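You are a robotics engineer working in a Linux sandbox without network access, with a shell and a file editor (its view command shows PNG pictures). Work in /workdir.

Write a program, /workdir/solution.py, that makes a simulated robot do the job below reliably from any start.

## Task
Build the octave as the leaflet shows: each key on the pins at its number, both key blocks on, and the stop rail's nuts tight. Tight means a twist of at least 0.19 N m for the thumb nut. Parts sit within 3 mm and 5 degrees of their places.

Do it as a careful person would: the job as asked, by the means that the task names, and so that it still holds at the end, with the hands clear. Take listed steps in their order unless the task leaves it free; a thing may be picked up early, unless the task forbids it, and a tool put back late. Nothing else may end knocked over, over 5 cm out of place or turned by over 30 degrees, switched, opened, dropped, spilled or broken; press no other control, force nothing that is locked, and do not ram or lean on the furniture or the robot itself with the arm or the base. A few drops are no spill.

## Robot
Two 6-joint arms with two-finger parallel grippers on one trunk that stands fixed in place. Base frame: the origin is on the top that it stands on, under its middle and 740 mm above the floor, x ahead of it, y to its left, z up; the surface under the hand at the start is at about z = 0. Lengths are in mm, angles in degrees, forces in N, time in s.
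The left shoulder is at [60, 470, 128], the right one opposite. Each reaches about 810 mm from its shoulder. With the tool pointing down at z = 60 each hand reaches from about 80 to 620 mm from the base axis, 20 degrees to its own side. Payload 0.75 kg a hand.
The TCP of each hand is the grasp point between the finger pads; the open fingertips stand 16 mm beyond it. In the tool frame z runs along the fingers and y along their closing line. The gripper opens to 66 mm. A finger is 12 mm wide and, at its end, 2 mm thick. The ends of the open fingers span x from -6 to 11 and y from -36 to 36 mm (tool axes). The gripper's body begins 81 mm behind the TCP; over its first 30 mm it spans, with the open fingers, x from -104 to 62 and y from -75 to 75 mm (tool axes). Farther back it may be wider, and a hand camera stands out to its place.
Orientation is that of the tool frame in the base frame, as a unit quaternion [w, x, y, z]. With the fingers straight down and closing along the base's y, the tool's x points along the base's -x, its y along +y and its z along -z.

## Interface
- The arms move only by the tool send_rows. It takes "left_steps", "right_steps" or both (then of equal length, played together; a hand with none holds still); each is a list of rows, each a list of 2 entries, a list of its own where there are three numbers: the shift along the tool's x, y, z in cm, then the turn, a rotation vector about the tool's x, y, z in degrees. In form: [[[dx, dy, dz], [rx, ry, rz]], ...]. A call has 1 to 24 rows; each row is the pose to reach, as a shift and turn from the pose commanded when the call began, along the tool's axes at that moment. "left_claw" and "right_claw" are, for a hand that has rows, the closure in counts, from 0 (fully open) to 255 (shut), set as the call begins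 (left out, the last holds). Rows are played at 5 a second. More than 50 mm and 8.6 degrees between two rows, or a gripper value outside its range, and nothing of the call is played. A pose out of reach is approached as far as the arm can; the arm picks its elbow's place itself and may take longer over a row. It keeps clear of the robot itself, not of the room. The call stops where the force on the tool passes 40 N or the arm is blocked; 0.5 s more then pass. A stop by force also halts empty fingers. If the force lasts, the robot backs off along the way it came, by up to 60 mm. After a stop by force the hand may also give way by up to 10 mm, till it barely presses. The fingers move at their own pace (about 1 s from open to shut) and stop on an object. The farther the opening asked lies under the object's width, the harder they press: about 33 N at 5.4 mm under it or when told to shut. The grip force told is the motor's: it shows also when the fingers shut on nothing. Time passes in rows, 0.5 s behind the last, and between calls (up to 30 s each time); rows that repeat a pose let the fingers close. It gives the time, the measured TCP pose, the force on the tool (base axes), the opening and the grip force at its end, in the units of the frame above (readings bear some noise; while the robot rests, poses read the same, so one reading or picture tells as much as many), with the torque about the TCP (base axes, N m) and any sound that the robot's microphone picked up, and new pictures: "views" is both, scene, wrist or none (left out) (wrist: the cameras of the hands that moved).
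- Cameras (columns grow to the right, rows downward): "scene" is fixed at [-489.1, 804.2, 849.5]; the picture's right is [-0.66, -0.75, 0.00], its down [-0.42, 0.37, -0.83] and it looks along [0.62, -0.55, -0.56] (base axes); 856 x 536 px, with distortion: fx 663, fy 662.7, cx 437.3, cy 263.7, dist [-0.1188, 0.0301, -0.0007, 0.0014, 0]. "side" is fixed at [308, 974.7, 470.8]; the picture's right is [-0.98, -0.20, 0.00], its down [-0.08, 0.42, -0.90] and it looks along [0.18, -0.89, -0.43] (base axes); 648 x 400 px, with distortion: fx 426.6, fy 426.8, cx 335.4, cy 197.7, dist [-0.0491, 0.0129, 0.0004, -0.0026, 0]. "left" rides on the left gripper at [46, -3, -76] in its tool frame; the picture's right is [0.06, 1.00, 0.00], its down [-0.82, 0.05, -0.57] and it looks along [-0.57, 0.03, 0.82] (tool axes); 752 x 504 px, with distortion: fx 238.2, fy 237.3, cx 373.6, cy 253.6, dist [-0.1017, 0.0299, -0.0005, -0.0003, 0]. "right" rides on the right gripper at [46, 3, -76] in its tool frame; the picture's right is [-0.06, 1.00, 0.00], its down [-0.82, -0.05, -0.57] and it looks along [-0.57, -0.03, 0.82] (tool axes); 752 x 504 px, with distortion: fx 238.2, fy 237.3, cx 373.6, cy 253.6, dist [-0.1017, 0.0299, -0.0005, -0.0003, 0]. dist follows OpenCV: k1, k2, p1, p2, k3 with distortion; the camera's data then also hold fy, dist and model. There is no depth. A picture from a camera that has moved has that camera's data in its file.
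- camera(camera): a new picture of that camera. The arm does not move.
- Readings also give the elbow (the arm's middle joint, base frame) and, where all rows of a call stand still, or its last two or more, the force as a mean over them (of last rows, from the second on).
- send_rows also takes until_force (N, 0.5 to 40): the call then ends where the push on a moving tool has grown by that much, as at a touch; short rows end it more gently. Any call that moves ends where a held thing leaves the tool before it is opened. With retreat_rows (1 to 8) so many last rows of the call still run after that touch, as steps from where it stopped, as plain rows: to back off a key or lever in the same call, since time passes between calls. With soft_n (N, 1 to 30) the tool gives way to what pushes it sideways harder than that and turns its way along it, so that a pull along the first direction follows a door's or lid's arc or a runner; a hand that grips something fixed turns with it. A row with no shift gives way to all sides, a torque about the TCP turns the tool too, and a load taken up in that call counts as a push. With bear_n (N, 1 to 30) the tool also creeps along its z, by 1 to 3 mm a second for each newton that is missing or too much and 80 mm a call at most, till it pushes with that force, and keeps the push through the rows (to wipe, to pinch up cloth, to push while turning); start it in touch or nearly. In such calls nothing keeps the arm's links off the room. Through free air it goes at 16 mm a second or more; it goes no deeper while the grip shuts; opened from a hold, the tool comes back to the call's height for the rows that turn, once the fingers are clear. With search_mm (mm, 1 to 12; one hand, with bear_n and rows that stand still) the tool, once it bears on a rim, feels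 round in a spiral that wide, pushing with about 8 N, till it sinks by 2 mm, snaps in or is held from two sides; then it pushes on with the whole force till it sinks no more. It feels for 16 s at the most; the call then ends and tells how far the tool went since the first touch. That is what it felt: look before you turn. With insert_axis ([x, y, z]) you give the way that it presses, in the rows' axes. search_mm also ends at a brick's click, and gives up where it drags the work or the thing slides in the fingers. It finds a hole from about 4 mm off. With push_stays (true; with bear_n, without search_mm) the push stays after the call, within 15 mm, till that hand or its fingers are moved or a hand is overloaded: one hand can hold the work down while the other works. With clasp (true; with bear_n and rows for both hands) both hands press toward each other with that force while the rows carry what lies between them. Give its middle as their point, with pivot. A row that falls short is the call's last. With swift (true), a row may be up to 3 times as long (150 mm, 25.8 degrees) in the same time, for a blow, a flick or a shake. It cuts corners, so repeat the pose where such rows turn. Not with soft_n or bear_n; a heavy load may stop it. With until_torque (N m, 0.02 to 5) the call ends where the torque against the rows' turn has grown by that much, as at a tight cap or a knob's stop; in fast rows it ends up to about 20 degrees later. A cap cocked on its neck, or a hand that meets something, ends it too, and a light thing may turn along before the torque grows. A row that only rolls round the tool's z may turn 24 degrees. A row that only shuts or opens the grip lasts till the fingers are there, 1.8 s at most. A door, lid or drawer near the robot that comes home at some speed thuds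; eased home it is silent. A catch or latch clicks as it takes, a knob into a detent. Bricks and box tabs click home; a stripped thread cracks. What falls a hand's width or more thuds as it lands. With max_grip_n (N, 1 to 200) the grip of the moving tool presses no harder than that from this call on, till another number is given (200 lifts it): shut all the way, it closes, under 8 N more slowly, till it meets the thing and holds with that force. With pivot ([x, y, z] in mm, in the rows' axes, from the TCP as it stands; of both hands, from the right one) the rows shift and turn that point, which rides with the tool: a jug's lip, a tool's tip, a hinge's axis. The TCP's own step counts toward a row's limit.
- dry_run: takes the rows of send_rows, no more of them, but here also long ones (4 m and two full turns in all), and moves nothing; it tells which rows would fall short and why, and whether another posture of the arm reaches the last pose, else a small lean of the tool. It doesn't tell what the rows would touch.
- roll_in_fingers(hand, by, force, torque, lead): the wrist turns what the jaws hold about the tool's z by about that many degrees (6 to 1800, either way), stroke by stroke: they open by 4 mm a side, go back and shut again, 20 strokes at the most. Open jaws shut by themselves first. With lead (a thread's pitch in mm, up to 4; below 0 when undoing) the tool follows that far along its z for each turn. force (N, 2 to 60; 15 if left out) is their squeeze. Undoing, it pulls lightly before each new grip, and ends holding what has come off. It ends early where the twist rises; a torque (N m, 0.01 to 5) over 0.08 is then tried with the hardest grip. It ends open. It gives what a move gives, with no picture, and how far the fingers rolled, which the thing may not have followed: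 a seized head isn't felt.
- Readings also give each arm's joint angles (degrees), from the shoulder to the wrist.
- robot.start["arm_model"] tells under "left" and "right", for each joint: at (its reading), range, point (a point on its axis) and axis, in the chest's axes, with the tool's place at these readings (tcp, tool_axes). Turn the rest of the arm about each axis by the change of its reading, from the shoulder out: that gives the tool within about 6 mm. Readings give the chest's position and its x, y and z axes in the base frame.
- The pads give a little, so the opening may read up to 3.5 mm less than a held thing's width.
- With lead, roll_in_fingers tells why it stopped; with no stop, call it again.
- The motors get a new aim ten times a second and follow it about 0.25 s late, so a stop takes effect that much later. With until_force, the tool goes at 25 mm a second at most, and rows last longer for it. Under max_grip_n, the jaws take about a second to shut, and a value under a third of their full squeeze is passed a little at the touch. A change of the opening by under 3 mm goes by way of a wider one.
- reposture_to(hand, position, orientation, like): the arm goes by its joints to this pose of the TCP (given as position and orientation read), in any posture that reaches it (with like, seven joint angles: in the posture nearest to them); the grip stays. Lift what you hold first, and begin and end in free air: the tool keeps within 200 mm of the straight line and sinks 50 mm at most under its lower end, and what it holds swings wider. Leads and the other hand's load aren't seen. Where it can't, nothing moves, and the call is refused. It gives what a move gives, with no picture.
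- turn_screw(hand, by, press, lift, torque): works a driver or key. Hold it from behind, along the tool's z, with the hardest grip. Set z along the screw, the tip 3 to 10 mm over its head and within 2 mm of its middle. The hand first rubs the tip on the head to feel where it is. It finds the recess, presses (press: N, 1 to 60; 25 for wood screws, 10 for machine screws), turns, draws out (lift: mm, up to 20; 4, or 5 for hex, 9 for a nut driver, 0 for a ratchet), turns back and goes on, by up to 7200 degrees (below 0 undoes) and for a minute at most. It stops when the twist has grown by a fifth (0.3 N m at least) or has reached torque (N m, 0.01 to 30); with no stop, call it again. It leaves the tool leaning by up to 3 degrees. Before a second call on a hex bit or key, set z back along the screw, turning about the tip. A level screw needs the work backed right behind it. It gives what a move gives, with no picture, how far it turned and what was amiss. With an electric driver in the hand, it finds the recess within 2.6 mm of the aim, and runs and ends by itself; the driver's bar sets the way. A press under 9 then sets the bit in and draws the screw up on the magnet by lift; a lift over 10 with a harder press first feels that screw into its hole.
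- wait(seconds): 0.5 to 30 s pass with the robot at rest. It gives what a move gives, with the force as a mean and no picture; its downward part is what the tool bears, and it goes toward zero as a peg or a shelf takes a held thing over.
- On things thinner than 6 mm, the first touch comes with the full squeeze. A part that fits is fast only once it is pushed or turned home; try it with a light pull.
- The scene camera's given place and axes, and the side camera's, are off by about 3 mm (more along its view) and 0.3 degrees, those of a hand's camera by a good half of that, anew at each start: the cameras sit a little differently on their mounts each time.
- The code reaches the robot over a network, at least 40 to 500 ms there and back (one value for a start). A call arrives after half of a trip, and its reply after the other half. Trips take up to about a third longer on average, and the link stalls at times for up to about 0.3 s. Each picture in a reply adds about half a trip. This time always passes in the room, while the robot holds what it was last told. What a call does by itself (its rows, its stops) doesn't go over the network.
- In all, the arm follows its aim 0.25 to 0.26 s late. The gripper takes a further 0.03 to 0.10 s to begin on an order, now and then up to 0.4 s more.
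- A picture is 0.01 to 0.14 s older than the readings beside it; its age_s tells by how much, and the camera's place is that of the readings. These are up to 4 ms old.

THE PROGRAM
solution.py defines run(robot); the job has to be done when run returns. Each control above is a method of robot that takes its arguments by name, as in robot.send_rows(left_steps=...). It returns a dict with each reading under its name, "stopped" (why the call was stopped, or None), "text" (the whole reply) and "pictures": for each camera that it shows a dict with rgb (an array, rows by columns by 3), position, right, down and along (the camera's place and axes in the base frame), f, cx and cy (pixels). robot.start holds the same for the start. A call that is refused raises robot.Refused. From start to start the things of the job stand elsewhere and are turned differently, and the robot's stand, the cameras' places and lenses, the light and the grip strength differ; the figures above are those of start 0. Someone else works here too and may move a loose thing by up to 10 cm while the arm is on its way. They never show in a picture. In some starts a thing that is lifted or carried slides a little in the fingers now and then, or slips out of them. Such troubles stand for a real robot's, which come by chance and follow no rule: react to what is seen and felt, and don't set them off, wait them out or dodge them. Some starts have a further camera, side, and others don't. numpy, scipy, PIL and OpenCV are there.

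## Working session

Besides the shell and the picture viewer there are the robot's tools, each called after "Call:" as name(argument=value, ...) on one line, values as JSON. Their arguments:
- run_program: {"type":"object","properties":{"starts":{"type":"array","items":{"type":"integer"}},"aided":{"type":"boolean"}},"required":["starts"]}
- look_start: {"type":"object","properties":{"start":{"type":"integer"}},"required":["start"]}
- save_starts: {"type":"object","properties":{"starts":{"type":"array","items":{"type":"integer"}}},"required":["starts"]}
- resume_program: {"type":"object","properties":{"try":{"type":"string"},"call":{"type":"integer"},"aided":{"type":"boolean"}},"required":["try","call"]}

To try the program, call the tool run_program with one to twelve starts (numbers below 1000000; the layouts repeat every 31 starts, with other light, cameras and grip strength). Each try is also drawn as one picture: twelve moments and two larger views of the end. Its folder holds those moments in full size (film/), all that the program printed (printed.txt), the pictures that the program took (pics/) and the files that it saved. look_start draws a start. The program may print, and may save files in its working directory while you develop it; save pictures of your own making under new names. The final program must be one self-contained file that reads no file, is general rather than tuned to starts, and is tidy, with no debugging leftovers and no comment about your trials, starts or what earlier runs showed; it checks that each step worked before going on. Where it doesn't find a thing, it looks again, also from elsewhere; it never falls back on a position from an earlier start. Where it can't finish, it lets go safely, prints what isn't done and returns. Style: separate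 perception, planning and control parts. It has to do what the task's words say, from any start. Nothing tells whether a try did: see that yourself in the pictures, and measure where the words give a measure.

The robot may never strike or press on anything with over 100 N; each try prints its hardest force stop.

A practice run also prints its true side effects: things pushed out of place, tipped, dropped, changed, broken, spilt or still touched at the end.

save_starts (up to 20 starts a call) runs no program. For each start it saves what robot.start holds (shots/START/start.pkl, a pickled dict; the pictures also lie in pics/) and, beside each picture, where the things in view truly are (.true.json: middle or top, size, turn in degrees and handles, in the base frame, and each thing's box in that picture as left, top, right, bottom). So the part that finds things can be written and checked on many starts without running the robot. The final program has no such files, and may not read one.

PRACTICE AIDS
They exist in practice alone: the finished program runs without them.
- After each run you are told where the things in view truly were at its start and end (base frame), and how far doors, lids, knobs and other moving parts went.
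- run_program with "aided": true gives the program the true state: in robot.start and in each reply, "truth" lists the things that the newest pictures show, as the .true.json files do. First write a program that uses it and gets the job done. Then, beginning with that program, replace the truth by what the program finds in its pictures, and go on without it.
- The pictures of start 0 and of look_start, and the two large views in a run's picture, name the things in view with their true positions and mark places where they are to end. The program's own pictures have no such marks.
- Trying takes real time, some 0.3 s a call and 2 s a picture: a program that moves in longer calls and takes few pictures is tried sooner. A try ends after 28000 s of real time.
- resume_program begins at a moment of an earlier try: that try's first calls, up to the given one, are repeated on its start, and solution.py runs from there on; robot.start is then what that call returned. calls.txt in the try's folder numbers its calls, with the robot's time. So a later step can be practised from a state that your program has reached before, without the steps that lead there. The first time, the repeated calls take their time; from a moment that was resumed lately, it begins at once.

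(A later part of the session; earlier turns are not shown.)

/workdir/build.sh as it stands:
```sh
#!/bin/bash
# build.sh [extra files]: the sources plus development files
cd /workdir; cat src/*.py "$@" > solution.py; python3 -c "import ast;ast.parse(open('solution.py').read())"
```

```bash
cd /workdir && ./build.sh && cat dev/tr.sh && cat dev/hooks.py && grep -n "" runs/025_start165/trace.txt | grep -n -i -A25 "right key block" | head -80 | cut -c1-220
```

```text
#!/bin/bash
# tr.sh RUN FROM-PATTERN [lines]
grep -v -E "calib|found \[\]|None {.stops so far|injected drop" /workdir/runs/$1/trace.txt | sed -n "/$2/,\$p" | head -${3:-60} | sed -e 's/\[c[0-9]* /[/' -e 's/ t[0-9]*\]/]/' -e 's/  */ /g' -e 's/\b0\././g' -e 's/frame True//' -e 's/True/T/g' | cut -c1-${4:-150}


# ---- development hooks ----
import pickle as _pk, time as _time, traceback as _tb
np.set_printoptions(suppress=True,precision=2,linewidth=200)
_LOG=[];_N=[0];_T0=_time.time();_B=[None];_TR=open('trace.txt','w')
def _dump():_pk.dump(_LOG,open('log.pkl','wb'))
def note(kind,**kw):_LOG.append(dict(kind=kind,**kw))
def trace(*a):
    b=_B[0];print(f"[c{b.link.count} p{_N[0]-1} t{b.link.readings['t']:.0f}]",*a,file=_TR,flush=True)
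def _state():
    b=_B[0];s=b.scene
    return dict(frame=s.frame,parts=[(p.pose,p.last_seen,p.seat) for p in s.parts],lost=[p.lost_at for p in s.parts],undone=len(b.undone),walls=(s.walls.right,s.walls.back),load=b.load and (b.load.arm.side,s.parts.index(b.load.part),b.load.in_hand,b.load.grip),
      arms=[(a.offsets,a.mount,a.given_mount,a.aim,a.friction.values.copy(),a.friction.doubt.copy()) for a in b.arms],active=b.active and b.active.side,call=b.link.count)
_pf=Arm.picture_from
def _picture_from(self,data,joints,opening):
    p=_pf(self,data,joints,opening)
    if '_id' not in data:
        data['_id']=_N[0];_N[0]+=1;fn=f"im{data['_id']:03d}_{self.side}.png";cv2.imwrite(fn,np.ascontiguousarray(data['rgb'][:,:,::-1]))
        note('pic',file=fn,id=data['_id'],side=self.side,data={k:v for k,v in data.items() if k not in('rgb','truth')},joints=joints,opening=opening,camera=p.camera,tool=p.tool,t=self.link.readings['t'],call=self.link.count,state=_state(),truth=self.link.truth)
    p.id=data['_id'];return p
Arm.picture_from=_picture_from
_call=Link.call;Link.count=0;Link.truth=None
def _c(self,name,**a):
    r=_call(self,name,**a);self.count+=1;note('call',name=name,args=a,n=self.count,reply={k:v for k,v in r.items() if k not in('pictures','truth')})
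    extra=[k for k in r if k not in('t','text','truth') and not k.startswith(('left_','right_','chest','stopped','pictures')) and 'allow a turn' not in k and 'stops so far' not in k]
    if (r['stopped'] and 'torque grew' not in r['stopped']) or extra:trace('REPLY',name,r['stopped'],{k:r[k] for k in extra})
    return r
Link.call=_c
def _p(self,c):
    self.count+=1;r=self.robot.camera(camera=c);self.truth=r.get('truth');return r['pictures'][c]
Link.picture=_p
_learn=Friction.learn
def _l(self,g,d,s):
    note('lag',who=id(self),g=g,d=d,s=s,lead=self.lead(g,d));_learn(self,g,d,s)
Friction.learn=_l
_init=Builder.__init__
def _i(self,robot):_B[0]=self;note('start',start={k:robot.start[k] for k in('arm_model','chest position')});_init(self,robot)
Builder.__init__=_i
def _wrap(cls,name,before=None,after=None):
    f=getattr(cls,name) if cls else globals()[name]
    def g(*a,**k):
        if before:before(*a,**k)
        r=f(*a,**k)
        if after:after(r,*a,**k)
        return r
    setattr(cls,name,g) if cls else globals().__setitem__(name,g)
_LAST={}
_wrap(None,'best_fit',after=lambda r,*a,**k:_LAST.__setitem__('best',r))
_wrap(None,'fit_shape',after=lambda r,*a,**k:_LAST.__setitem__('fit',r))
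_fs=lambda f:f"{f.seen}/{f.share:.2f}"
_rp=lambda T:[] if T[2,2]>0.999 else [f'r{np.degrees(np.arctan2(T[2,1],T[2,2])):.0f}p{np.degrees(np.arcsin(-T[2,0])):.0f}']
_xy=lambda T:None if T is None else T[:3,3].round(1).tolist()+[round(float(yaw_of(T)),1)]+_rp(T)
def _gd(g):
    tip=apply(g,(2.5,0,16));return f"x{tip[0]:.0f} z{tip[2]:.1f} cam{yaw_of(g):.0f} zdir{g[:3,2]}"
def _ck(b,part):
    trace('=====',part.name,_xy(part.pose));note('checkpoint',part=part.name,state=_state());_dump()
_wrap(Builder,'build',before=_ck)
_wrap(None,'plan_move',after=lambda r,*a:trace('plan',r and (r.arm.side,round(float(r.cost),1),_gd(r.grip),_xy(r.spot))))
_wrap(Scene,'refit',after=lambda r,*a:_LAST.setdefault('refits',[]).append(r))
_wrap(Scene,'track',before=lambda *a:_LAST.__setitem__('refits',[]),after=lambda r,s,part,p:trace('track',r,[(_fs(f),_xy(f.pose)) for f in _LAST['refits']]))
_wrap(None,'in_the_way',after=lambda r,*a:r and trace('IN THE WAY',r.name))
_wrap(None,'way_up',after=lambda r,*a:len(r)>1 and trace('ASIDE',(r[0]-a[1].arm.tool())[:2,3]))
_wrap(Scene,'track_load',before=lambda s,l,p:_LAST.__setitem__('ih',l.in_hand),after=lambda r,s,l,p:trace('  load',r,_fs(_LAST['best']),'slid',to_twist(inv(_LAST['ih'])@l.in_hand),l.arm.opening()))
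_wrap(Scene,'find_frame',before=lambda s,*a:_LAST.__setitem__('fr',s.frame),after=lambda r,s,*a:_LAST.__setitem__('ff',f"frame {r} {_fs(_LAST['fit'])} moved {to_twist(inv(_LAST['fr'])@s.frame)[[0,1,5]]}"))
def _ol(r,b):
    e=min((to_twist(inv(s)@r) for s in b.load.part.seats),key=lambda e:abs(e[5]));trace('  rel',e,_LAST['ff'],'F',b.load.arm.reading('ft_force'))
_wrap(Builder,'observe_load',after=_ol)
_wrap(Builder,'lower',after=lambda r,b,s,h,w=():trace('lowered',h,r,'wobbled' if w else ''))
_wrap(Scene,'discover',before=lambda s,p:_LAST.__setitem__('miss',s.missing()),after=lambda r,s,p:trace('found',[(q.name,_xy(q.pose)) for q in _LAST['miss'] if q.pose is not None],round(s.walls.right),round(s.walls.back)))
_wrap(None,'calibrate',after=lambda r,arms,*a:trace('calib',_xy(r[0]),r[1][-6:],[x.offsets for x in arms]))
_wrap(Scene,'find_seated',after=lambda r,s,part,pics:trace('SEAT',part.name,len(pics),_fs(_LAST['best']),to_twist(inv(s.frame@part.seat)@_LAST['best'].pose),_LAST['ff']))
_wrap(Builder,'stroke',after=lambda r,b,n,d,st,tq,f:trace('stroke',tq,r,round(b.active.wrist()),b.active.opening(),b.active.reading('gripper_force'),b.active.reading('wrist_torque')[2]))
_wrap(None,'either_way',after=lambda r,sh,pics,*a:_LAST.__setitem__('ew',[(f.seen,round(float(f.share),2),round(float(end_share(f)),2),round(yaw_of(f.pose))) for f in r]))
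_wrap(Scene,'examine',after=lambda r,s,sh,pl,pics:trace('examine','block' if sh is BLOCK else 'key',_xy(pl),r,_LAST.get('ew') if sh is BLOCK else ''))
def _near(where,n=2):
    T=_B[0].link.truth or []
    return [(t['name'][-9:],t['centre'],t.get('tilt'),t['yaw']) for t in sorted(T,key=lambda t:norm(np.array(t['centre'][:2])-where[:2,3]))[:n]]
_wrap(Scene,'find_fallen',after=lambda r,s,parts,pics:[trace('FALLEN',part.name,len(pics),_xy(part.pose),'true',_near(part.lost_at@shift(*part.middle))) for part in parts])
_wrap(Scene,'review',before=lambda s,p:_LAST.__setitem__('kn',[(q,q.pose) for q in s.loose() if q.pose is not None]),after=lambda r,s,p:trace('review',[(q.name,_xy(q.pose)) for q,T in _LAST['kn'] if q.pose is None or norm(q.pose[:3,3]-T[:3,3])>3]))
_wrap(Builder,'look_over',before=lambda b,part,at:trace('look_over',at,part.name,_xy(part.lost_at)))
_wrap(Builder,'put_down',before=lambda b,spot:trace('put_down',_xy(spot),b.load.arm.opening()))
_wrap(Builder,'grasp',after=lambda r,b,a,p,g:trace('grasped',a.opening(),b.load.width))
_print=print
def print(*a,**k):
    if 'file' not in k:
        trace('PRINT',*a);import sys;e=sys.exc_info()[1]
        if e is not None and not isinstance(e,Trouble):trace(_tb.format_exc())
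    _print(*a,**k)
_run=run
def run(robot):
    try:_run(robot)
    except Exception:trace(_tb.format_exc());raise
    finally:trace('end, real',round(_time.time()-_T0));_dump()
322:322:[c432 p166 t980] ===== right key block None
323:323:[c432 p166 t980] look_over 0 right key block [281.3, 69.0, 86.3, 0.9]
324-324:[c432 p166 t980] PRINT GAVE UP 'NoneType' object is not subscriptable
325-325:[c432 p166 t980] Traceback (most recent call last):
326-326:  File "solution.py", line 2999, in _run4
327-327:    try:self.build(part);self.undone.remove(part)
328-328:        ~~~~~~~~~~^^^^^^
329-329:  File "solution.py", line 2900, in g
330-330:    r=f(*a,**k)
331-331:  File "solution.py", line 2641, in build
332-332:    self.locate(part)
333-333:    ~~~~~~~~~~~^^^^^^
334-334:  File "solution.py", line 3008, in _locate
335-335:    if part.lost_at is None:return _loc(self,part)
336-336:                                   ~~~~^^^^^^^^^^^
337-337:  File "solution.py", line 2620, in locate
338-338:    self.look_over(part, attempt)
339-339:    ~~~~~~~~~~~~~~^^^^^^^^^^^^^^^
340-340:  File "solution.py", line 2900, in g
341-341:    r=f(*a,**k)
342-342:  File "solution.py", line 2602, in look_over
343-343:    pictures = list(self.looks_from(arm, overviews(scene, arm, part, attempt)))
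344-344:                                         ~~~~~~~~~^^^^^^^^^^^^^^^^^^^^^^^^^^^
345-345:  File "solution.py", line 2118, in overviews
346-346:    end, start = (apply(placement, part.middle)[:2] for placement in (part.lost_at, part.last_seen))
347-347:    ^^^^^^^^^^
348-348:  File "solution.py", line 2118, in <genexpr>
--
398:398:[c490 p187 t1131] PRINT Not done: right key block, right thumb nut, left thumb nut
399-399:[c490 p187 t1131] end, real 1987
```

```bash
cd /workdir && cat src/60_job.py
```

```text
# ----------------------------------------------------------------------------
# Control: the job
# ----------------------------------------------------------------------------

ATTEMPTS = 18
STROKE, RUN_DOWN_STROKES = 240.0, 18
SNUG, TIGHT = 0.1, (0.3, 0.3, 0.25, 0.22, 0.2)
LIGHT_GRIP = 18.0


class Builder:
    """Builds the octave part by part, checking each step in the hands' pictures."""

    def __init__(self, robot):
        self.link = Link(robot)
        walls = Walls()
        self.arms = [Arm(self.link, side, walls) for side in ("left", "right")]
        self.scene = Scene([arm.kinematics.shoulder for arm in self.arms], walls)
        self.active = None
        self.load = None
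        self.undone = list(self.scene.parts)

    def run(self):
        self.calibrate()
        for arm in self.arms[::-1]:
            self.search(arm, viewpoints(arm), [part for part in self.scene.parts if part.side == arm.side])
        while self.undone:
            self.build(self.undone[0])
            del self.undone[0]

    def finish(self):
        """Put down what is held, move the hands clear and tell what is left to do."""
        if self.load:
            self.recover()
        self.park()
        print("Not done: " + ", ".join(part.name for part in self.undone) if self.undone else "The octave is built.")

    # -- getting about

    def use(self, arm):
        """Make room for this arm."""
        if self.active not in (None, arm):
            self.park()
        self.active = arm

    def park(self):
        arm, self.active = self.active, None
        for _ in range(3 if arm else 0):
            try:
                return self.travel(arm, hand_pose(330, arm.outward * 400, 210))
            except Trouble as trouble:
                print(f"On the way aside, {trouble}")

    def travel(self, arm, goal, **options):
        arm.move(*plan_way(self.scene, arm, goal, self.load), speed=160.0 if self.load else 220.0, **options)

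    def looks_from(self, arm, views):
        """A picture from each of the views that the hand gets to."""
        for view in views:
            self.use(arm)
            try:
                self.travel(arm, roomy_view(self.scene, arm, view), opening=FULL_OPENING)
            except Trouble as trouble:
                print(f"A view is left out: {trouble}")
                continue
            yield arm.look()

    # -- looking

    def calibrate(self):
        """Find the frame, and the arms' errors from how their pictures of it have to agree."""
        data = self.link.robot.start["pictures"]["scene"]
        for _ in range(3):
            self.scene.frame = frame_from_afar(Picture(data, camera_pose(data)))
            sightings, misfits = [], []
            for arm in self.arms:
                for picture in self.looks_from(arm, (self.scene.frame @ view for view in calibration_views(arm))):
                    fit = frame_from_above(picture, self.scene.frame)
                    if fit.good(60, 0.7):
                        sightings.append(Sighting(arm, picture, fit))
                        self.scene.frame, misfits = calibrate(self.arms, sightings, self.scene.frame)
            agreeing = [sighting.arm for sighting, misfit in zip(sightings, misfits) if misfit < 2]
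            if all(agreeing.count(arm) >= 4 for arm in self.arms):
                return
            self.park()
            data = self.link.picture("scene")
        raise Trouble("the frame was not found")

    def search(self, arm, views, parts):
        """Look from one view after the other till the parts are found."""
        self.study(arm, self.looks_from(arm, takewhile(lambda _: any(part.pose is None for part in parts), views)))

    def study(self, arm, pictures):
        """Find the missing parts that stand on the table in these pictures, looking closer where needed."""
        hints, examined = [], []
        for picture in pictures:
            hints += self.scene.discover(picture)
            for shape, place in hints:
                if all(norm(place[:2, 3] - other[:2, 3]) > 20 for other in examined) and self.examine(arm, shape, place):
                    examined.append(place)

    def examine(self, arm, shape, place):
        """Look closer at what may be a part; returns whether the hand got a view of it."""
        pictures = []
        for picture in islice(self.looks_from(arm, close_views(self.scene, arm, shape, place)), 4):
            pictures.append(picture)
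            if self.scene.examine(shape, place, pictures):
                break
        return bool(pictures)

    def look_over(self, part, attempt):
        """See what has become of a part that was lost, and of the things round it."""
        scene, arm = self.scene, self.arms_for(part)[0]
        pictures = list(self.looks_from(arm, overviews(scene, arm, part, attempt)))
        wanted = [other for other in scene.loose() if other is part or other.pose is not None]
        scene.review(pictures)
        self.study(arm, takewhile(lambda _: any(other.pose is None for other in wanted), pictures))
        if pictures:
            scene.find_fallen([other for other in wanted if other.pose is None], pictures)

    def arms_for(self, part):
        """Both arms, first the one on whose side the part is likely to be."""
        on_left = part.side == "left" if part.lost_at is None else part.lost_at[1, 3] > self.scene.frame[1, 3]
        return self.arms if on_left else self.arms[::-1]

    def locate(self, part):
        """Look where the part was lost, and then all round, nearest first, till it is found."""
        haunts = self.scene.haunts(part)
        for attempt, arm in enumerate(self.arms_for(part) * 2):
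            for place in takewhile(lambda _: part.pose is None, haunts):
                part.lost_at = place
                self.look_over(part, attempt)
            self.search(arm, viewpoints(arm, *haunts[:1]), [part])
        if part.pose is None:
            raise Trouble(f"{part.name} was not found")

    def observe_load(self):
        """One picture of the held part and the frame; returns the part's pose in the frame."""
        load, scene = self.load, self.scene
        picture = load.arm.look()
        if not (load.is_held() and scene.track_load(load, picture)):
            raise Trouble(f"{load.part.name} is not in the hand")
        held = picture.tool @ load.in_hand
        if not scene.find_frame(picture, load.part.shape.body(held)):
            raise Trouble("the frame is not in sight")
        return inv(scene.frame) @ held

    # -- the steps

    def build(self, part):
        for _ in range(ATTEMPTS):
            if part.seat is None:
                self.locate(part)
                if part.shape is NUT:
                    self.scene.take_as_seated(part, part.pose)
            try:
                if part.seat is None:
                    self.bring(part)
                if part.seat is not None:
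                    if part.shape is NUT:
                        self.tighten(part)
                    return self.check_seat(part)
            except Trouble as trouble:
                print(f"{part.name}: {trouble}")
                self.recover()
        raise Trouble(f"{part.name} could not be put on")

    def bring(self, part):
        """Put the part on its seat or, if no hand can do that in one go, where it is better to be had.
        A part that is in the way is moved first."""
        scene = self.scene
        plan = plan_move(scene, self.arms, part)
        other = in_the_way(scene, part, plan)
        clearing = other and (plan_righting if quarter_turns(other.pose) else plan_fetch)(scene, self.arms, other)
        if clearing:
            part, plan = other, clearing
        if plan is None:
            part.pose = None
            raise Trouble("it is out of reach")
        try:
            self.carry_out(plan, part)
        except OutOfReach:
            target = plan.spot if plan.seat is None else scene.frame @ plan.seat
            part.dead_ends += [plan.source @ plan.grip, target @ plan.grip]
            raise

    def carry_out(self, plan, part):
        part.pose = plan.source
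        self.use(plan.arm)
        self.grasp(plan.arm, part, plan.grip)
        if plan.slide:
            return self.put_down(plan.spot)
        self.take_up()
        if plan.seat is not None:
            return self.seat(plan.seat)
        self.set_down(plan.spot)
        if quarter_turns(plan.spot):
            part.dead_ends.append(plan.spot @ plan.grip)
        elif part.number and quarter_turns(plan.source):
            part.pose = None  # only now can its number be read
            self.scene.falls.append((part, plan.source))

    def recover(self):
        """After a failed step, get the hand empty and clear. What cannot be carried off is let go where it is."""
        for attempt in range(3 if self.active else 0):
            try:
                return self.free_hand(self.active, self.load, carry_off=attempt == 0)
            except Trouble as trouble:
                print(f"In freeing the hand, {trouble}")

    def free_hand(self, arm, load, carry_off):
        if carry_off and load and load.is_held() and load.part.seat is None:
            self.lift(arm, 50)
            return self.set_down(resting_place(self.scene, load))
        if load and load.part.seat is None:
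            load.part.lost_at = arm.tool() @ load.in_hand
            self.scene.falls.append((load.part, load.part.lost_at))
            self.scene.take_as_seated(load.part, load.part.lost_at)
        self.load = None
        arm.grip(max(arm.opening(), load.width if load else 0.0) + RELEASE_CLEARANCE)
        self.lift(arm, 50)

    def lift(self, arm, height):
        tool = arm.tool()
        arm.move(arm.within_reach(shift(z=height / 2) @ tool), arm.within_reach(shift(z=height) @ tool), speed=100)

    def grasp(self, arm, part, grip):
        width = part.width_in(grip)
        self.travel(arm, hovering(part.pose, grip), opening=width + PICK_CLEARANCE)
        for _ in range(3):
            before = part.pose
            if not self.scene.track(part, arm.look()):
                part.pose = None
                raise Trouble("it is not where it was seen")
            if part.pose[:3, 2] @ before[:3, 2] < 0:
                raise Trouble("it lies the other way up")
            if norm(apply(part.pose, grip[:3, 3]) - apply(before, grip[:3, 3])) < 4:
                break
            arm.move(hovering(part.pose, grip))
        placement, part.pose = part.pose, None
        opening = pick_opening(placement @ grip, width, self.scene.obstacles(but=part))[1]
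        if opening < width + PICK_CLEARANCE:
            arm.grip(opening)
        arm.move(placement @ grip, speed=60)
        if abs(arm.grip(0) - width) > 4.5:
            part.dead_ends.append(placement @ grip)
            raise Trouble("the fingers did not close on it")
        self.load = Load(arm, part, grip, inv(arm.tool()) @ placement)
        self.load.in_hand[1, 3] = inv(grip)[1, 3]

    def check_load(self):
        """Make sure that the part is still in the hand; in a plain grip, a picture also tells how it has slid."""
        load = self.load
        if not load.is_held():
            raise Trouble(f"{load.part.name} is not in the hand")
        if is_plain(load.grip):
            self.scene.track_load(load, load.arm.look())

    def take_up(self):
        self.load.arm.move(*way_up(self.scene, self.load), speed=80)
        self.check_load()

    def set_down(self, spot):
        self.travel(self.load.arm, self.load.tool_for(shift(z=20) @ spot))
        self.check_load()
        self.put_down(spot)

    def put_down(self, spot):
        """Bring the held part straight to a spot, and leave it there."""
        load = self.load
        load.arm.move(load.tool_for(shift(z=0.5) @ spot), speed=40, contact=True)
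        self.let_go(PICK_CLEARANCE if stands_plainly(spot) else RELEASE_CLEARANCE)
        load.part.seen_at(load.part.settled(spot))
        load.arm.move(hovering(load.arm.tool() @ inv(load.grip), load.grip), speed=80)

    def let_go(self, clearance):
        self.load.arm.grip(self.load.width + clearance)
        self.load = None

    def align(self, seat, height):
        """Bring the held part right over its seat, at this height."""
        load = self.load
        target = over_seat(load.part, seat, height)
        for attempt in range(10):
            load.arm.move(load.tool_for(self.scene.frame @ target), speed=50)
            error = to_twist(inv(target) @ self.observe_load())
            if (np.abs(error[[0, 1, 5]]) < load.part.play * (1 + 0.1 * attempt)).all() and norm(error[3:5]) < 0.8:
                return
        raise Trouble("it could not be aligned with its pins")

    def lower(self, seat, height, way=()):
        """Lower the held part to this height over its seat, by the given way or else straight;
        returns whether it got there."""
        load = self.load
        target = over_seat(load.part, seat, height)
        goals = [load.tool_for(self.scene.frame @ step) for step in (*way, target)]
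        load.arm.move(*goals, speed=30, contact=True)
        error = to_twist(inv(target) @ self.observe_load())
        return error[2] < 3.0 and norm(error[3:5]) < 1.5

    def seat(self, seat):
        load, scene = self.load, self.scene
        arm, part = load.arm, load.part
        clear = max(part.entry + 12, STUD_TOP + 6 - seat[2, 3])
        self.travel(arm, arm.within_reach(load.tool_for(scene.frame @ shift(z=clear) @ seat)))
        self.observe_load()
        if part.shape is BLOCK:
            self.align(seat, 44)
        for attempt in range(5):
            self.align(seat, part.entry + 3.5)
            first, *further = stages(scene, part, seat, inv(load.in_hand))
            seek = attempt > 0 or part.shape in (RAIL, NUT)
            way = seeking_way(part, seat, part.entry + 1, part.entry - 5) if seek else ()
            if self.lower(seat, first, way) and all(self.lower(seat, height) for height in further):
                scene.set_seat(part, seat)
                if part.shape is NUT:
                    arm.roll(np.clip(STROKE / 2 - arm.wrist(), 0, STROKE), 11, until_torque=SNUG)
                return self.let_go(RELEASE_CLEARANCE)
        raise Trouble("it does not go onto its pins")

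    def tighten(self, nut):
        """Run the nut down with a light grip till it is snug, and turn it tight with the hardest one."""
        for _ in range(RUN_DOWN_STROKES):
            if self.stroke(nut, STROKE, 11, SNUG, LIGHT_GRIP):
                for torque in TIGHT:
                    if self.stroke(nut, 110 * torque + 3, 3, torque, FULL_GRIP):
                        print(f"The {nut.name} is turned to {torque} N m.")
                        return self.active.grip(nut.width + 10)
        raise Trouble("it does not get tight")

    def stroke(self, nut, degrees, step, torque, force):
        """Take the nut anew and turn it on; returns whether the twist reached that torque."""
        arm, scene = self.active, self.scene
        arm.grip(nut.width + 10)
        arm.roll(-STROKE / 2 - arm.wrist())
        placement = scene.find_seated(nut, [arm.look()])
        if placement is None:
            scene.set_seat(nut, None)
            raise Trouble("it is not on its stud")
        fingertips = max(placement[2, 3], NUT_SEAT) + 4.5
        arm.move(hand_pose(*placement[:2, 3], fingertips + 16, yaw_of(arm.tool()) + 180), speed=30)
        if abs(arm.grip(0, force) - nut.width) > 4.5:
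            raise Trouble("the fingers did not close on it")
        return arm.roll(degrees, step, until_torque=torque)

    def check_seat(self, part):
        """Look at the part from where the hand let go and, unless that shows it in place, from the front too."""
        arm, scene = self.active, self.scene
        self.lift(arm, 50)
        pictures, placement = [], None
        for picture in chain([arm.look()], self.looks_from(arm, inspection_views(scene, arm, part))):
            pictures.append(picture)
            placement = scene.find_seated(part, pictures)
            if scene.in_place(part, placement) and (part.shape is not RAIL or len(pictures) > 1):
                return
        scene.set_seat(part, None)
        if placement is not None:
            part.seen_at(placement)
        raise Trouble("it does not sit right")


def run(robot):
    builder = Builder(robot)
    try:
        builder.run()
    except Exception as trouble:
        print(f"Stopped: {trouble}")
    builder.finish()
```

```bash
cd /workdir && cat src/46_scene.py
```

```text
# ----------------------------------------------------------------------------
# Perception: what is known of the scene
# ----------------------------------------------------------------------------

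NEARBY = (4, 4, 2, 0.4, 0.4, 1.5)
RESTING, SLANTING = (10, 10, 2, 0.5, 0.5, 5), (10, 10, 2, 4, 1.5, 5)
IN_HAND = (3, 0.7, 2, 1.2, 5, 0.8)
NUT_IN_HAND = (2, 0.7, 2, 0.2, 0.5, 0.1)


class Load:
    """A part in a hand: the grip that was planned, and the part's pose in the tool's axes."""

    def __init__(self, arm, part, grip, in_hand):
        self.arm, self.part, self.grip, self.in_hand = arm, part, grip, in_hand
        self.width = part.width_in(grip)
        self.share = 0.95

    def is_held(self):
        return self.arm.opening() > self.width - 5

    def tool_for(self, placement):
        return placement @ inv(self.in_hand)


class Scene:
    """The frame, the parts and the walls, kept up to date from pictures."""

    def __init__(self, shoulders, walls):
        self.parts = parts_in_order()
        self.frame = None
        self.assembly, self.firm = FRAME, FRAME.solids
        self.falls = []
        self.walls = walls
        self.robot = [Solid(prism_corners(20, 0, 55, 0, 900))]
        for x, y, _ in shoulders:
            self.robot += [Solid(prism_corners(x, y, radius, 0, top)) for radius, top in ((112, 20), (74, 82), (52, 175))]

    def loose(self):
        return [part for part in self.parts if part.seat is None]

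    def missing(self):
        return [part for part in self.loose() if part.pose is None]

    def set_seat(self, part, seat):
        """Note that the part sits on the frame or, with None, that it does not."""
        part.seen_at(self.frame @ (part.seat if seat is None else seat))
        part.seat, part.pose = seat, None
        self.assembly = self.assembled()
        seated = [other for other in self.parts if other.seat is not None]
        self.firm = FRAME.solids + [solid for other in seated for solid in placed(other.pressed(), other.seat)]

    def take_as_seated(self, part, placement):
        """If a part at this pose is on its pins, or about to slide down them, note that it sits there."""
        for seat in part.seats:
            error = to_twist(inv(self.frame @ seat) @ placement)
            if norm(error[:2]) < 4 and error[2] < part.entry + 5 and norm(error[3:]) < 18:
                return self.set_seat(part, seat)

    def haunts(self, part):
        """Where a part that was lost may be: there, or where others fell that it can be taken for."""
        places = []
        for place in [part.lost_at, *(place for other, place in self.falls[::-1] if other.width == part.width)]:
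            if place is not None and all(norm(place[:2, 3] - other[:2, 3]) > 70 for other in places):
                places.append(place)
        return places[:4]

    def assembled(self, but=None):
        """The frame with the parts that are on it, as one shape."""
        shape = Shape()
        shape.include(FRAME, np.eye(4))
        for part in self.parts:
            if part.seat is not None and part is not but:
                shape.include(part.shape, part.seat, 0.5 if part.number else 0.1)
        return shape

    def things(self, but=None):
        """The solids of the frame with all that is on it and does not give way, and of the loose parts."""
        lying = [solid for part in self.loose() if part is not but and part.pose is not None
                 for solid in part.shape.body(part.pose)]
        return placed(self.firm, self.frame) + lying

    def obstacles(self, but=None):
        """All that a hand has to keep clear of; a part that has gone out of sight may still be where it was."""
        hidden = [solid for part in self.missing() if part is not but and part.last_seen is not None
                  for solid in part.shape.body(part.last_seen)]
        return self.things(but) + hidden + placed(PINS, self.frame) + self.robot

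    def surroundings(self):
        """The walls, and the room behind the frame that the leaflet stands in."""
        leaflet = [(x + 0.25 * z, y, z) for x in (182, 400) for y in (-270, 270) for z in (0, 320)]
        return [Solid(leaflet).placed(flat(*self.frame[:2, 3], 0)), *self.walls.solids()]

    def find_frame(self, picture, blockers=()):
        """Update the frame's pose; returns whether the picture shows it."""
        fit = fit_shape(self.assembly, [picture], self.frame, NEARBY, blockers=blockers, expected=levelled(self.frame))
        if not fit.good(60, 0.62):
            yaws = yaw_of(self.frame) + np.arange(-24, 25, 3.0)
            other = search_frame(self.assembly, picture.behind(blockers), self.frame[:2, 3], 114, yaws, NEARBY)
            fit = other if other.good(60, 0.62) else fit
        unmoved = norm(to_twist(inv(self.frame) @ fit.pose)) < 2.5
        found = fit.good(60, 0.62) or (unmoved and fit.good(400, 0.52))
        if found:
            self.frame = fit.pose
        return found

    def refit(self, part, placement, pictures):
        """The best fit of a loose part near a pose."""
        slanting = np.abs(placement[2, :3]).max() < 0.999 and part.shape is not NUT
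        spread = SLANTING if slanting else STANDING if part.shape is BLOCK else RESTING
        level = level_axes(part, placement)
        things = self.things(but=part)
        for offsets, enough in (((0,), 0.93), ((0, -5, 5), 0.85), ((0, -5, 5, -11, 11), 0)):
            guesses = [placement @ level @ shift(x, y) @ inv(level) for x in offsets for y in offsets]
            fit = best_fit(part.shape_at(placement), pictures, guesses, spread, blockers=things, pivot=level)
            if fit.good(40, enough):
                break
        return fit

    def track(self, part, picture):
        """Refine the pose of a loose part from close by; returns whether it is about where it was."""
        fit = self.refit(part, part.pose, [picture])
        if part.shape is NUT and quarter_turns(part.pose) % 2 == 0:
            flipped = self.refit(part, part.pose @ FLIPPED, [picture])
            fit = flipped if flipped.share > fit.share + 0.04 else fit
        other = part.number and self.number_of(picture, fit.pose, KEYS) not in (None, part.number)
        enough = 0.55 if not stands_plainly(part.pose) else 0.7 if part.shape is BLOCK else 0.78
        found = fit.good(40, enough) and not other
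        if found:
            part.seen_at(fit.pose)
        return found

    def review(self, pictures):
        """Check the frame and the loose parts that lie under these pictures; what is gone is missing from now on."""
        def above(placement, radius):
            return [picture for picture in pictures if norm(picture.eye[:2] - placement[:2, 3]) < radius]
        for picture in above(self.frame, 220):
            if self.find_frame(picture):
                break
        for part in self.loose():
            if part.pose is not None and above(part.pose, 180):
                fit = self.refit(part, part.pose, above(part.pose, 180))
                if fit.good(40, 0.8):
                    part.seen_at(fit.pose)
                elif fit.seen >= 40 and fit.share < 0.6:
                    part.pose = None

    def find_fallen(self, parts, pictures):
        """Look for parts that may lie on their side or on top of other things; the best fits come first."""
        things = self.things() + self.robot
        pictures = [picture.behind(self.robot) for picture in pictures]

        def ignore(spot):
            far = min(norm(picture.eye[:2] - spot[:2]) for picture in pictures) > 260
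            return far or any(solid.depth(np.array(spot)) > -4 for solid in things)
        found = []
        for part in parts:
            finder = {BLOCK: fallen_block_fits, RAIL: fallen_rail_fits, NUT: fallen_nut_fits}.get(part.shape, fallen_key_fits)
            for rough in [*finder(pictures, part, ignore), fit_anyhow(part, pictures, part.last_seen)]:
                fit = fit_anyhow(part, pictures, rough.pose, reaches=(2.5, 1.5), blockers=things)
                if fit.good(90 if part.shape is NUT else 200, 0.6):
                    found.append((part, fit))
        for part, fit in sorted(found, key=lambda pair: -long_share(pair[1])):
            if part.pose is None and self._has_room(part, fit.pose):
                part.seen_at(fit.pose)

    def _has_room(self, part, placement):
        core = apply(placement, np.linspace(-0.8, 0.8, 25)[:, None] * (part.length / 2, 0, 0) + part.middle)
        free = all(solid.depth(core).max() < 0 for solid in self.things() + self.robot)
        return free and part.corners(placement)[:, 2].min() > -6

    def find_seated(self, part, pictures):
        """The pose of a part that was let go on its seat, or None if the pictures do not show it there."""
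        self.find_frame(pictures[-1])
        pictures[-1].frame = self.frame
        pictures = [picture.moved(self.frame @ inv(picture.frame)) for picture in pictures]
        others = self.assembled(but=part).body(self.frame)
        guesses = [self.frame @ shift(z=height) @ part.seat for height in (0, 3, 6, 10)]
        spread = (0.6, 0.6, 4, 0.1, 0.1, 0.1) if part.shape is NUT else (1, 1, 4, 1, 2, 1)
        fit = best_fit(part.shape, pictures, guesses, spread, blockers=others)
        return fit.pose if fit.good(25, 0.55) else None

    def in_place(self, part, placement):
        if placement is None:
            return False
        error = to_twist(inv(self.frame @ part.seat) @ placement)
        corners = np.concatenate([solid.corners for solid in part.shape.solids])
        middle, corner = (6.0, 9.0) if part.shape is RAIL else (2.8, 4.5)  # the nuts draw the rail down
        return norm(error[:3]) < middle and norm(apply(from_twist(error), corners) - corners, axis=1).max() < corner

    def track_load(self, load, picture):
        """Update how the part lies in the hand; returns whether it was seen there."""
        pivot = shift(*apply(inv(load.in_hand), (2.5, 0, 16)))
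        before = picture.tool @ load.in_hand
        spread = NUT_IN_HAND if load.part.shape is NUT else IN_HAND
        fit = fit_shape(load.part.shape, [picture], before, spread, (4, 2.5, 1.5), pivot=pivot)
        for slides, drops, pitches in (((0, -4, 4), (0, -4), (0,)), ((0, -6, 6), (0, -3, -7), (0, -5, 5, -10, 10, -16, 16))):
            if fit.good(25, load.share - 0.06):
                break
            guesses = [before @ pivot @ shift(x, 0, z) @ turn("y", pitch) @ inv(pivot)
                       for x in slides for z in drops for pitch in (pitches[:1] if load.part.shape is NUT else pitches)]
            other = best_fit(load.part.shape, [picture], guesses, spread, pivot=pivot)
            fit = other if other.good(25, fit.share + 0.04) else fit
        if fit.good(25, 0.55):
            load.in_hand, load.share = inv(picture.tool) @ fit.pose, fit.share
        return fit.good(25, 0.55)

    def discover(self, picture):
        """Look in the picture for the parts that are missing. Returns what needs a closer look:
        the shapes and poses of blocks, and of keys whose number could not be read."""
        wanted = {part.shape for part in self.missing()}
        hints = []
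        for fit, kind in find_keys(picture, self._taken) if wanted - {BLOCK, RAIL, NUT} else ():
            if not self.name_key(picture, fit.pose, kind):
                hints.append((KEY_SHAPES[kind[0]], fit.pose))
        for shape, finder in ((RAIL, find_rails), (NUT, find_nuts), (BLOCK, find_blocks)):
            for fit in finder(picture.behind(self.things() + self.robot), self._taken) if shape in wanted else ():
                if shape is BLOCK:
                    hints.append((shape, fit.pose))
                else:
                    self.assign(shape, fit.pose)
        self.walls.measure(picture)
        return hints

    def assign(self, shape, placement):
        """Take the thing that lies there for a missing part of that shape, by its side if there are two."""
        side = "left" if placement[1, 3] > self.frame[1, 3] else "right"
        wanted = [part for part in self.missing() if part.shape is shape]
        if wanted and not self._taken(placement[:3, 3]):
            max(wanted, key=lambda part: part.side == side).seen_at(placement)

    def name_key(self, picture, placement, kind):
        """Take the key that lies there for the one whose number it bears; returns whether that was legible."""
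        number = self.number_of(picture, placement, kind)
        if number and self.parts[number - 1].seat is None:
            self.parts[number - 1].seen_at(placement)
        return number is not None

    def examine(self, shape, placement, pictures):
        """Settle from closer pictures what a hint is; returns whether they were enough for that."""
        self.walls.measure(pictures[-1])
        if shape is not BLOCK:
            keys = find_keys(pictures[-1], lambda spot: norm(spot[:2] - placement[:2, 3]) > 40)
            return any([self.name_key(pictures[-1], fit.pose, kind) for fit, kind in keys])
        outline = block_silhouette(pictures[0].behind(self.things()), placement)[0]
        guesses = [placement, *(outline @ shift(y=y) for y in (0, -7, 7))]
        best, other = either_way(BLOCK, pictures, guesses, self.things())
        sure = best.good(80, 0.7) and end_share(best) > max(0.62, end_share(other) + 0.25 / len(pictures))
        if sure:
            self.assign(BLOCK, best.pose)
        return sure or best.share < 0.45

    @staticmethod
    def number_of(picture, key, kind):
        """The number printed on a key, if the picture shows it beyond doubt."""
        matches, worth = read_label(picture, key)
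        second, best = sorted(kind, key=lambda number: matches[number - 1])[-2:]
        clear = worth > 0.25 and matches[best - 1] > max(0.8, matches[second - 1] + 0.025)
        return best if clear else None

    def on_frame(self, point):
        return (np.abs(apply(inv(self.frame), point)[:2]) < (180, 132)).all()

    def _taken(self, spot):
        """Whether something known, or the leaflet, stands at this spot, or it is off the table."""
        point = np.array([spot[0], spot[1], 6.0])
        beyond = point[0] > self.walls.back + 30 or point[1] < self.walls.right - 60
        solids = self.things() + self.robot + self.surroundings()[:1]
        return beyond or self.on_frame(point) or any(solid.depth(point) > -5 for solid in solids)
```

```bash
cd /workdir && grep -v calib runs/025_start165/trace.txt | head -40 | cut -c1-260; grep -n "def overviews" -A45 src/48_plan.py; grep -n "def viewpoints" -A28 src/48_plan.py; grep -n "def close_views" -A28 src/48_plan.py
```

```text
[c32 p12 t92] found [('key 9', [391.8, -215.0, -1.4, 3.1]), ('key 12', [386.8, -261.9, -0.2, -0.3])] -590 740
[c34 p13 t100] found [('key 7', [391.0, -300.7, -0.9, -0.2]), ('key 10', [433.9, -345.6, -0.3, -1.7]), ('key 11', [404.1, -402.7, -0.8, -0.5])] -590 785
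[c36 p14 t106] found [('key 8', [457.0, -435.5, -0.3, -0.5])] -590 785
[c39 p15 t122] examine block [201.3, -528.8, -0.0, -126.5] False [(171, 0.94, 0.74, -127), (159, 0.85, 0.51, 53)]
[c42 p16 t130] found [('right thumb nut', [483.9, -586.7, 1.0, -0.0])] -643 785
[c44 p17 t137] found [('left thumb nut', [409.8, -568.9, 0.0, 0.0])] -643 785
[c46 p18 t146] found [] -643 785
[c48 p19 t155] found [] -643 785
[c50 p20 t163] found [] -643 785
[c53 p21 t174] found [] -643 785
[c55 p22 t181] found [] -645 785
[c57 p23 t189] found [] -645 785
[c59 p24 t195] found [] -645 785
[c61 p25 t203] found [] -645 785
[c63 p26 t209] found [] -645 785
[c65 p27 t218] found [] -645 786
[c67 p28 t224] found [] -645 785
[c70 p29 t234] found [('key 2', [397.0, 163.9, -0.0, -2.8]), ('key 3', [347.1, 211.2, 0.4, 1.9]), ('key 4', [396.0, 257.1, -0.5, -0.6]), ('key 6', [391.5, 128.1, 0.5, -0.5])] -645 785
[c72 p30 t241] found [('key 1', [398.7, 299.6, 0.4, -0.8]), ('key 5', [378.5, 344.8, 0.1, 2.6]), ('stop rail', [611.7, 327.5, 0.1, 87.9])] -645 786
[c74 p31 t248] found [] -645 787
[c78 p32 t261] examine block [284.9, 466.5, -0.2, 65.3] True [(241, 0.89, 0.87, 65), (240, 0.69, 0.51, -115)]
[c78 p32 t261] ===== key 1 [398.7, 299.6, 0.4, -0.8]
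[c78 p32 t261] plan ('left', 0.4, 'x3 z23.1 cam-0 zdir[ 0.14 -0.   -0.99]', None)
[c82 p33 t278] track True [('190/1.00', [398.2, 301.0, 0.3, -0.6])]
[c84 p33 t283] grasped 12.3 13
[c86 p34 t285]   load True 190/1.00 slid [ 0.2   0.   -0.17  0.07 -0.06  0.02] 12.3
[c88 p35 t290]   load True 169/0.88 slid [-0.09 -0.08 -0.3  -0.11  0.11 -0.05] 12.3
[c88 p35 t290]   rel [ 1.17 -0.22 55.95 -0.15  0.11  0.06] frame True 340/0.79 moved [-0.54  0.28 -0.08] F [0.2, -0.6, -2.2]
[c90 p36 t294]   load True 169/0.88 slid [-0.02 -0.04 -0.06 -0.08  0.02 -0.03] 12.3
[c90 p36 t294]   rel [ 0.76 -0.53 40.22 -0.16 -0.12  0.12] frame True 339/0.81 moved [ 0.05  0.1  -0.  ] F [-3.5, 5.6, -3.7]
[c92 p37 t296]   load True 169/0.88 slid [ 0.01 -0.01  0.04 -0.02 -0.01 -0.01] 12.3
[c92 p37 t296]   rel [ 0.12 -0.24 29.73 -0.01 -0.07 -0.17] frame True 335/0.80 moved [ 0.21 -0.03  0.12] F [1.8, -2.3, -1.1]
[c92 p37 t296] lowered 29.5 True 
[c94 p38 t299]   load True 169/0.88 slid [ 0.07  0.05  0.14  0.09 -0.03 -0.  ] 12.3
[c94 p38 t299]   rel [-0.6   0.27  2.11  0.01 -0.25 -0.12] frame True 306/0.82 moved [-0.06  0.16  0.08] F [-7.6, 11.5, -3.8]
[c94 p38 t299] lowered 0.0 True 
[c97 p39 t304] SEAT key 1 1 194/1.00 [-0.71 -0.03 -0.57 -0.12  0.12 -0.03] frame True 569/0.84 moved [-0.25 -0.1  -0.18]
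[c97 p39 t304] ===== key 2 [397.0, 163.9, -0.0, -2.8]
[c97 p39 t304] plan ('left', 1.1, 'x15 z23.1 cam-0 zdir[ 0.14 -0.   -0.99]', None)
[c99 p40 t307] track True [('155/0.90', [397.4, 165.8, -0.3, -2.9])]
373:def overviews(scene, arm, part, attempt):
374-    """Hand poses that look from above across a part where it was lost, and along the way that it had come.
375-    Each attempt has another height and heading."""
376-    height, heading = ((200, 0), (165, 25), (220, -25), (150, 0))[attempt]
377-    end, start = (apply(placement, part.middle)[:2] for placement in (part.lost_at, part.last_seen))
378-    places = [end + aside * levelled(part.lost_at)[:2, 1] for aside in (-70, 0, 70)]
379-    for back in (70, 140, 210):
380-        place = end + back * unit(start - end)
381-        if back < norm(start - end) + 50 and all(norm(place - other) > 40 for other in places):
382-            places.append(place)
383-    rows = [[hand_pose(*place, height, yaw_of(part.lost_at) + heading + yaw) @ shift(20) for place in places] for yaw in (90, -90)]
384-    return max(rows, key=lambda views: sum(min(arm.ease(view), 15) + gap(placed(HAND_BODY, view), scene.surroundings(), 12.0) / 4
385-                                           for view in views))
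386-
387-
388-def close_views(scene, arm, shape, placement):
389-    """Hand poses that show a key's number from above, or a block's profile from its sides."""
390-    if shape is BLOCK:
391-        target, distance = apply(placement, (0, 0, 30)), 105
392-        attitudes = [(yaw + side, lean) for yaw, lean in ((0, -30), (0, -15), (35, -25), (-35, -25), (0, 0), (60, -20), (-60, -20))
393-                     for side in (90, -90)]
394-    else:
395-        target, distance = apply(placement, (35, 0, STICK_TOP)), 110
396-        attitudes = [(yaw, lean) for lean in (0, -20, 20) for yaw in (90, -90, 0, 180)]
397-    obstacles = scene.obstacles() + scene.surroundings()
398-    for yaw, lean in attitudes:
399-        view = hand_pose(*target, yaw_of(placement) + yaw, lean) @ shift(z=-distance)
400-        near = arm.within_reach(view)
401-        if norm(near[:3, 3] - view[:3, 3]) < 40 and crowding(near, FULL_OPENING, obstacles) < 0.1 and arm.ease(shift(z=-5) @ near) > LEAST_EASE:
402-            yield near
403-
404-
405-def inspection_views(scene, arm, part):
406-    """Hand poses that show a part on the frame from the front and from the arm's side."""
407-    middle = scene.frame @ shift(-60, np.clip(part.seat[1, 3], -60, 60))
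408-    return [middle @ hand_pose(-40, 0, 150, 0, -15), middle @ hand_pose(0, arm.outward * 70, 160, arm.outward * -60, -10)]
409-
410-
411-def calibration_views(arm):
412-    """Hand poses in the frame's axes that show it from many sides."""
413-    views = [(-70, 30, 200, 0, 0), (-110, 0, 135, -35, -15), (-20, 70, 135, 30, 5), (-40, 60, 150, -85, 0),
414-             (-10, 60, 135, -165, 15), (-60, 20, 120, -100, -20)]
415-    return [hand_pose(x, arm.outward * y, z, arm.outward * yaw, lean) for x, y, z, yaw, lean in views]
416-
417-
362:def viewpoints(arm, near=None):
363-    """Hand poses that show the table on the arm's side; those round a given place come first."""
364-    outer = 580 if arm.side == "left" else -arm.walls.right - 115
365-    views = [(430, 170, -90, 0), (430, 320, -90, 0), (430, 460, -90, 0), (570, 440, 0, 0), (280, 460, 0, 10),
366-             (310, 430, -90, 0), (600, 330, -60, -10), (260, 300, -90, 0), (200, 290, 0, 15), (500, 460, -45, 0),
367-             (330, 400, -135, 0), (250, 120, -90, 0), (450, 245, -90, 0), (450, 390, -90, 0),
368-             (500, outer, 0, 5), (300, outer, 0, 10)]
369-    poses = [hand_pose(x, arm.outward * y, 200, arm.outward * yaw, lean) for x, y, yaw, lean in views]
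370-    return poses if near is None else sorted(poses, key=lambda view: norm(view[:2, 3] - near[:2, 3]))
371-
372-
373-def overviews(scene, arm, part, attempt):
374-    """Hand poses that look from above across a part where it was lost, and along the way that it had come.
375-    Each attempt has another height and heading."""
376-    height, heading = ((200, 0), (165, 25), (220, -25), (150, 0))[attempt]
377-    end, start = (apply(placement, part.middle)[:2] for placement in (part.lost_at, part.last_seen))
378-    places = [end + aside * levelled(part.lost_at)[:2, 1] for aside in (-70, 0, 70)]
379-    for back in (70, 140, 210):
380-        place = end + back * unit(start - end)
381-        if back < norm(start - end) + 50 and all(norm(place - other) > 40 for other in places):
382-            places.append(place)
383-    rows = [[hand_pose(*place, height, yaw_of(part.lost_at) + heading + yaw) @ shift(20) for place in places] for yaw in (90, -90)]
384-    return max(rows, key=lambda views: sum(min(arm.ease(view), 15) + gap(placed(HAND_BODY, view), scene.surroundings(), 12.0) / 4
385-                                           for view in views))
386-
387-
388-def close_views(scene, arm, shape, placement):
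389-    """Hand poses that show a key's number from above, or a block's profile from its sides."""
390-    if shape is BLOCK:
388:def close_views(scene, arm, shape, placement):
389-    """Hand poses that show a key's number from above, or a block's profile from its sides."""
390-    if shape is BLOCK:
391-        target, distance = apply(placement, (0, 0, 30)), 105
392-        attitudes = [(yaw + side, lean) for yaw, lean in ((0, -30), (0, -15), (35, -25), (-35, -25), (0, 0), (60, -20), (-60, -20))
393-                     for side in (90, -90)]
394-    else:
395-        target, distance = apply(placement, (35, 0, STICK_TOP)), 110
396-        attitudes = [(yaw, lean) for lean in (0, -20, 20) for yaw in (90, -90, 0, 180)]
397-    obstacles = scene.obstacles() + scene.surroundings()
398-    for yaw, lean in attitudes:
399-        view = hand_pose(*target, yaw_of(placement) + yaw, lean) @ shift(z=-distance)
400-        near = arm.within_reach(view)
401-        if norm(near[:3, 3] - view[:3, 3]) < 40 and crowding(near, FULL_OPENING, obstacles) < 0.1 and arm.ease(shift(z=-5) @ near) > LEAST_EASE:
402-            yield near
403-
404-
405-def inspection_views(scene, arm, part):
406-    """Hand poses that show a part on the frame from the front and from the arm's side."""
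407-    middle = scene.frame @ shift(-60, np.clip(part.seat[1, 3], -60, 60))
408-    return [middle @ hand_pose(-40, 0, 150, 0, -15), middle @ hand_pose(0, arm.outward * 70, 160, arm.outward * -60, -10)]
409-
410-
411-def calibration_views(arm):
412-    """Hand poses in the frame's axes that show it from many sides."""
413-    views = [(-70, 30, 200, 0, 0), (-110, 0, 135, -35, -15), (-20, 70, 135, 30, 5), (-40, 60, 150, -85, 0),
414-             (-10, 60, 135, -165, 15), (-60, 20, 120, -100, -20)]
415-    return [hand_pose(x, arm.outward * y, z, arm.outward * yaw, lean) for x, y, z, yaw, lean in views]
416-
```

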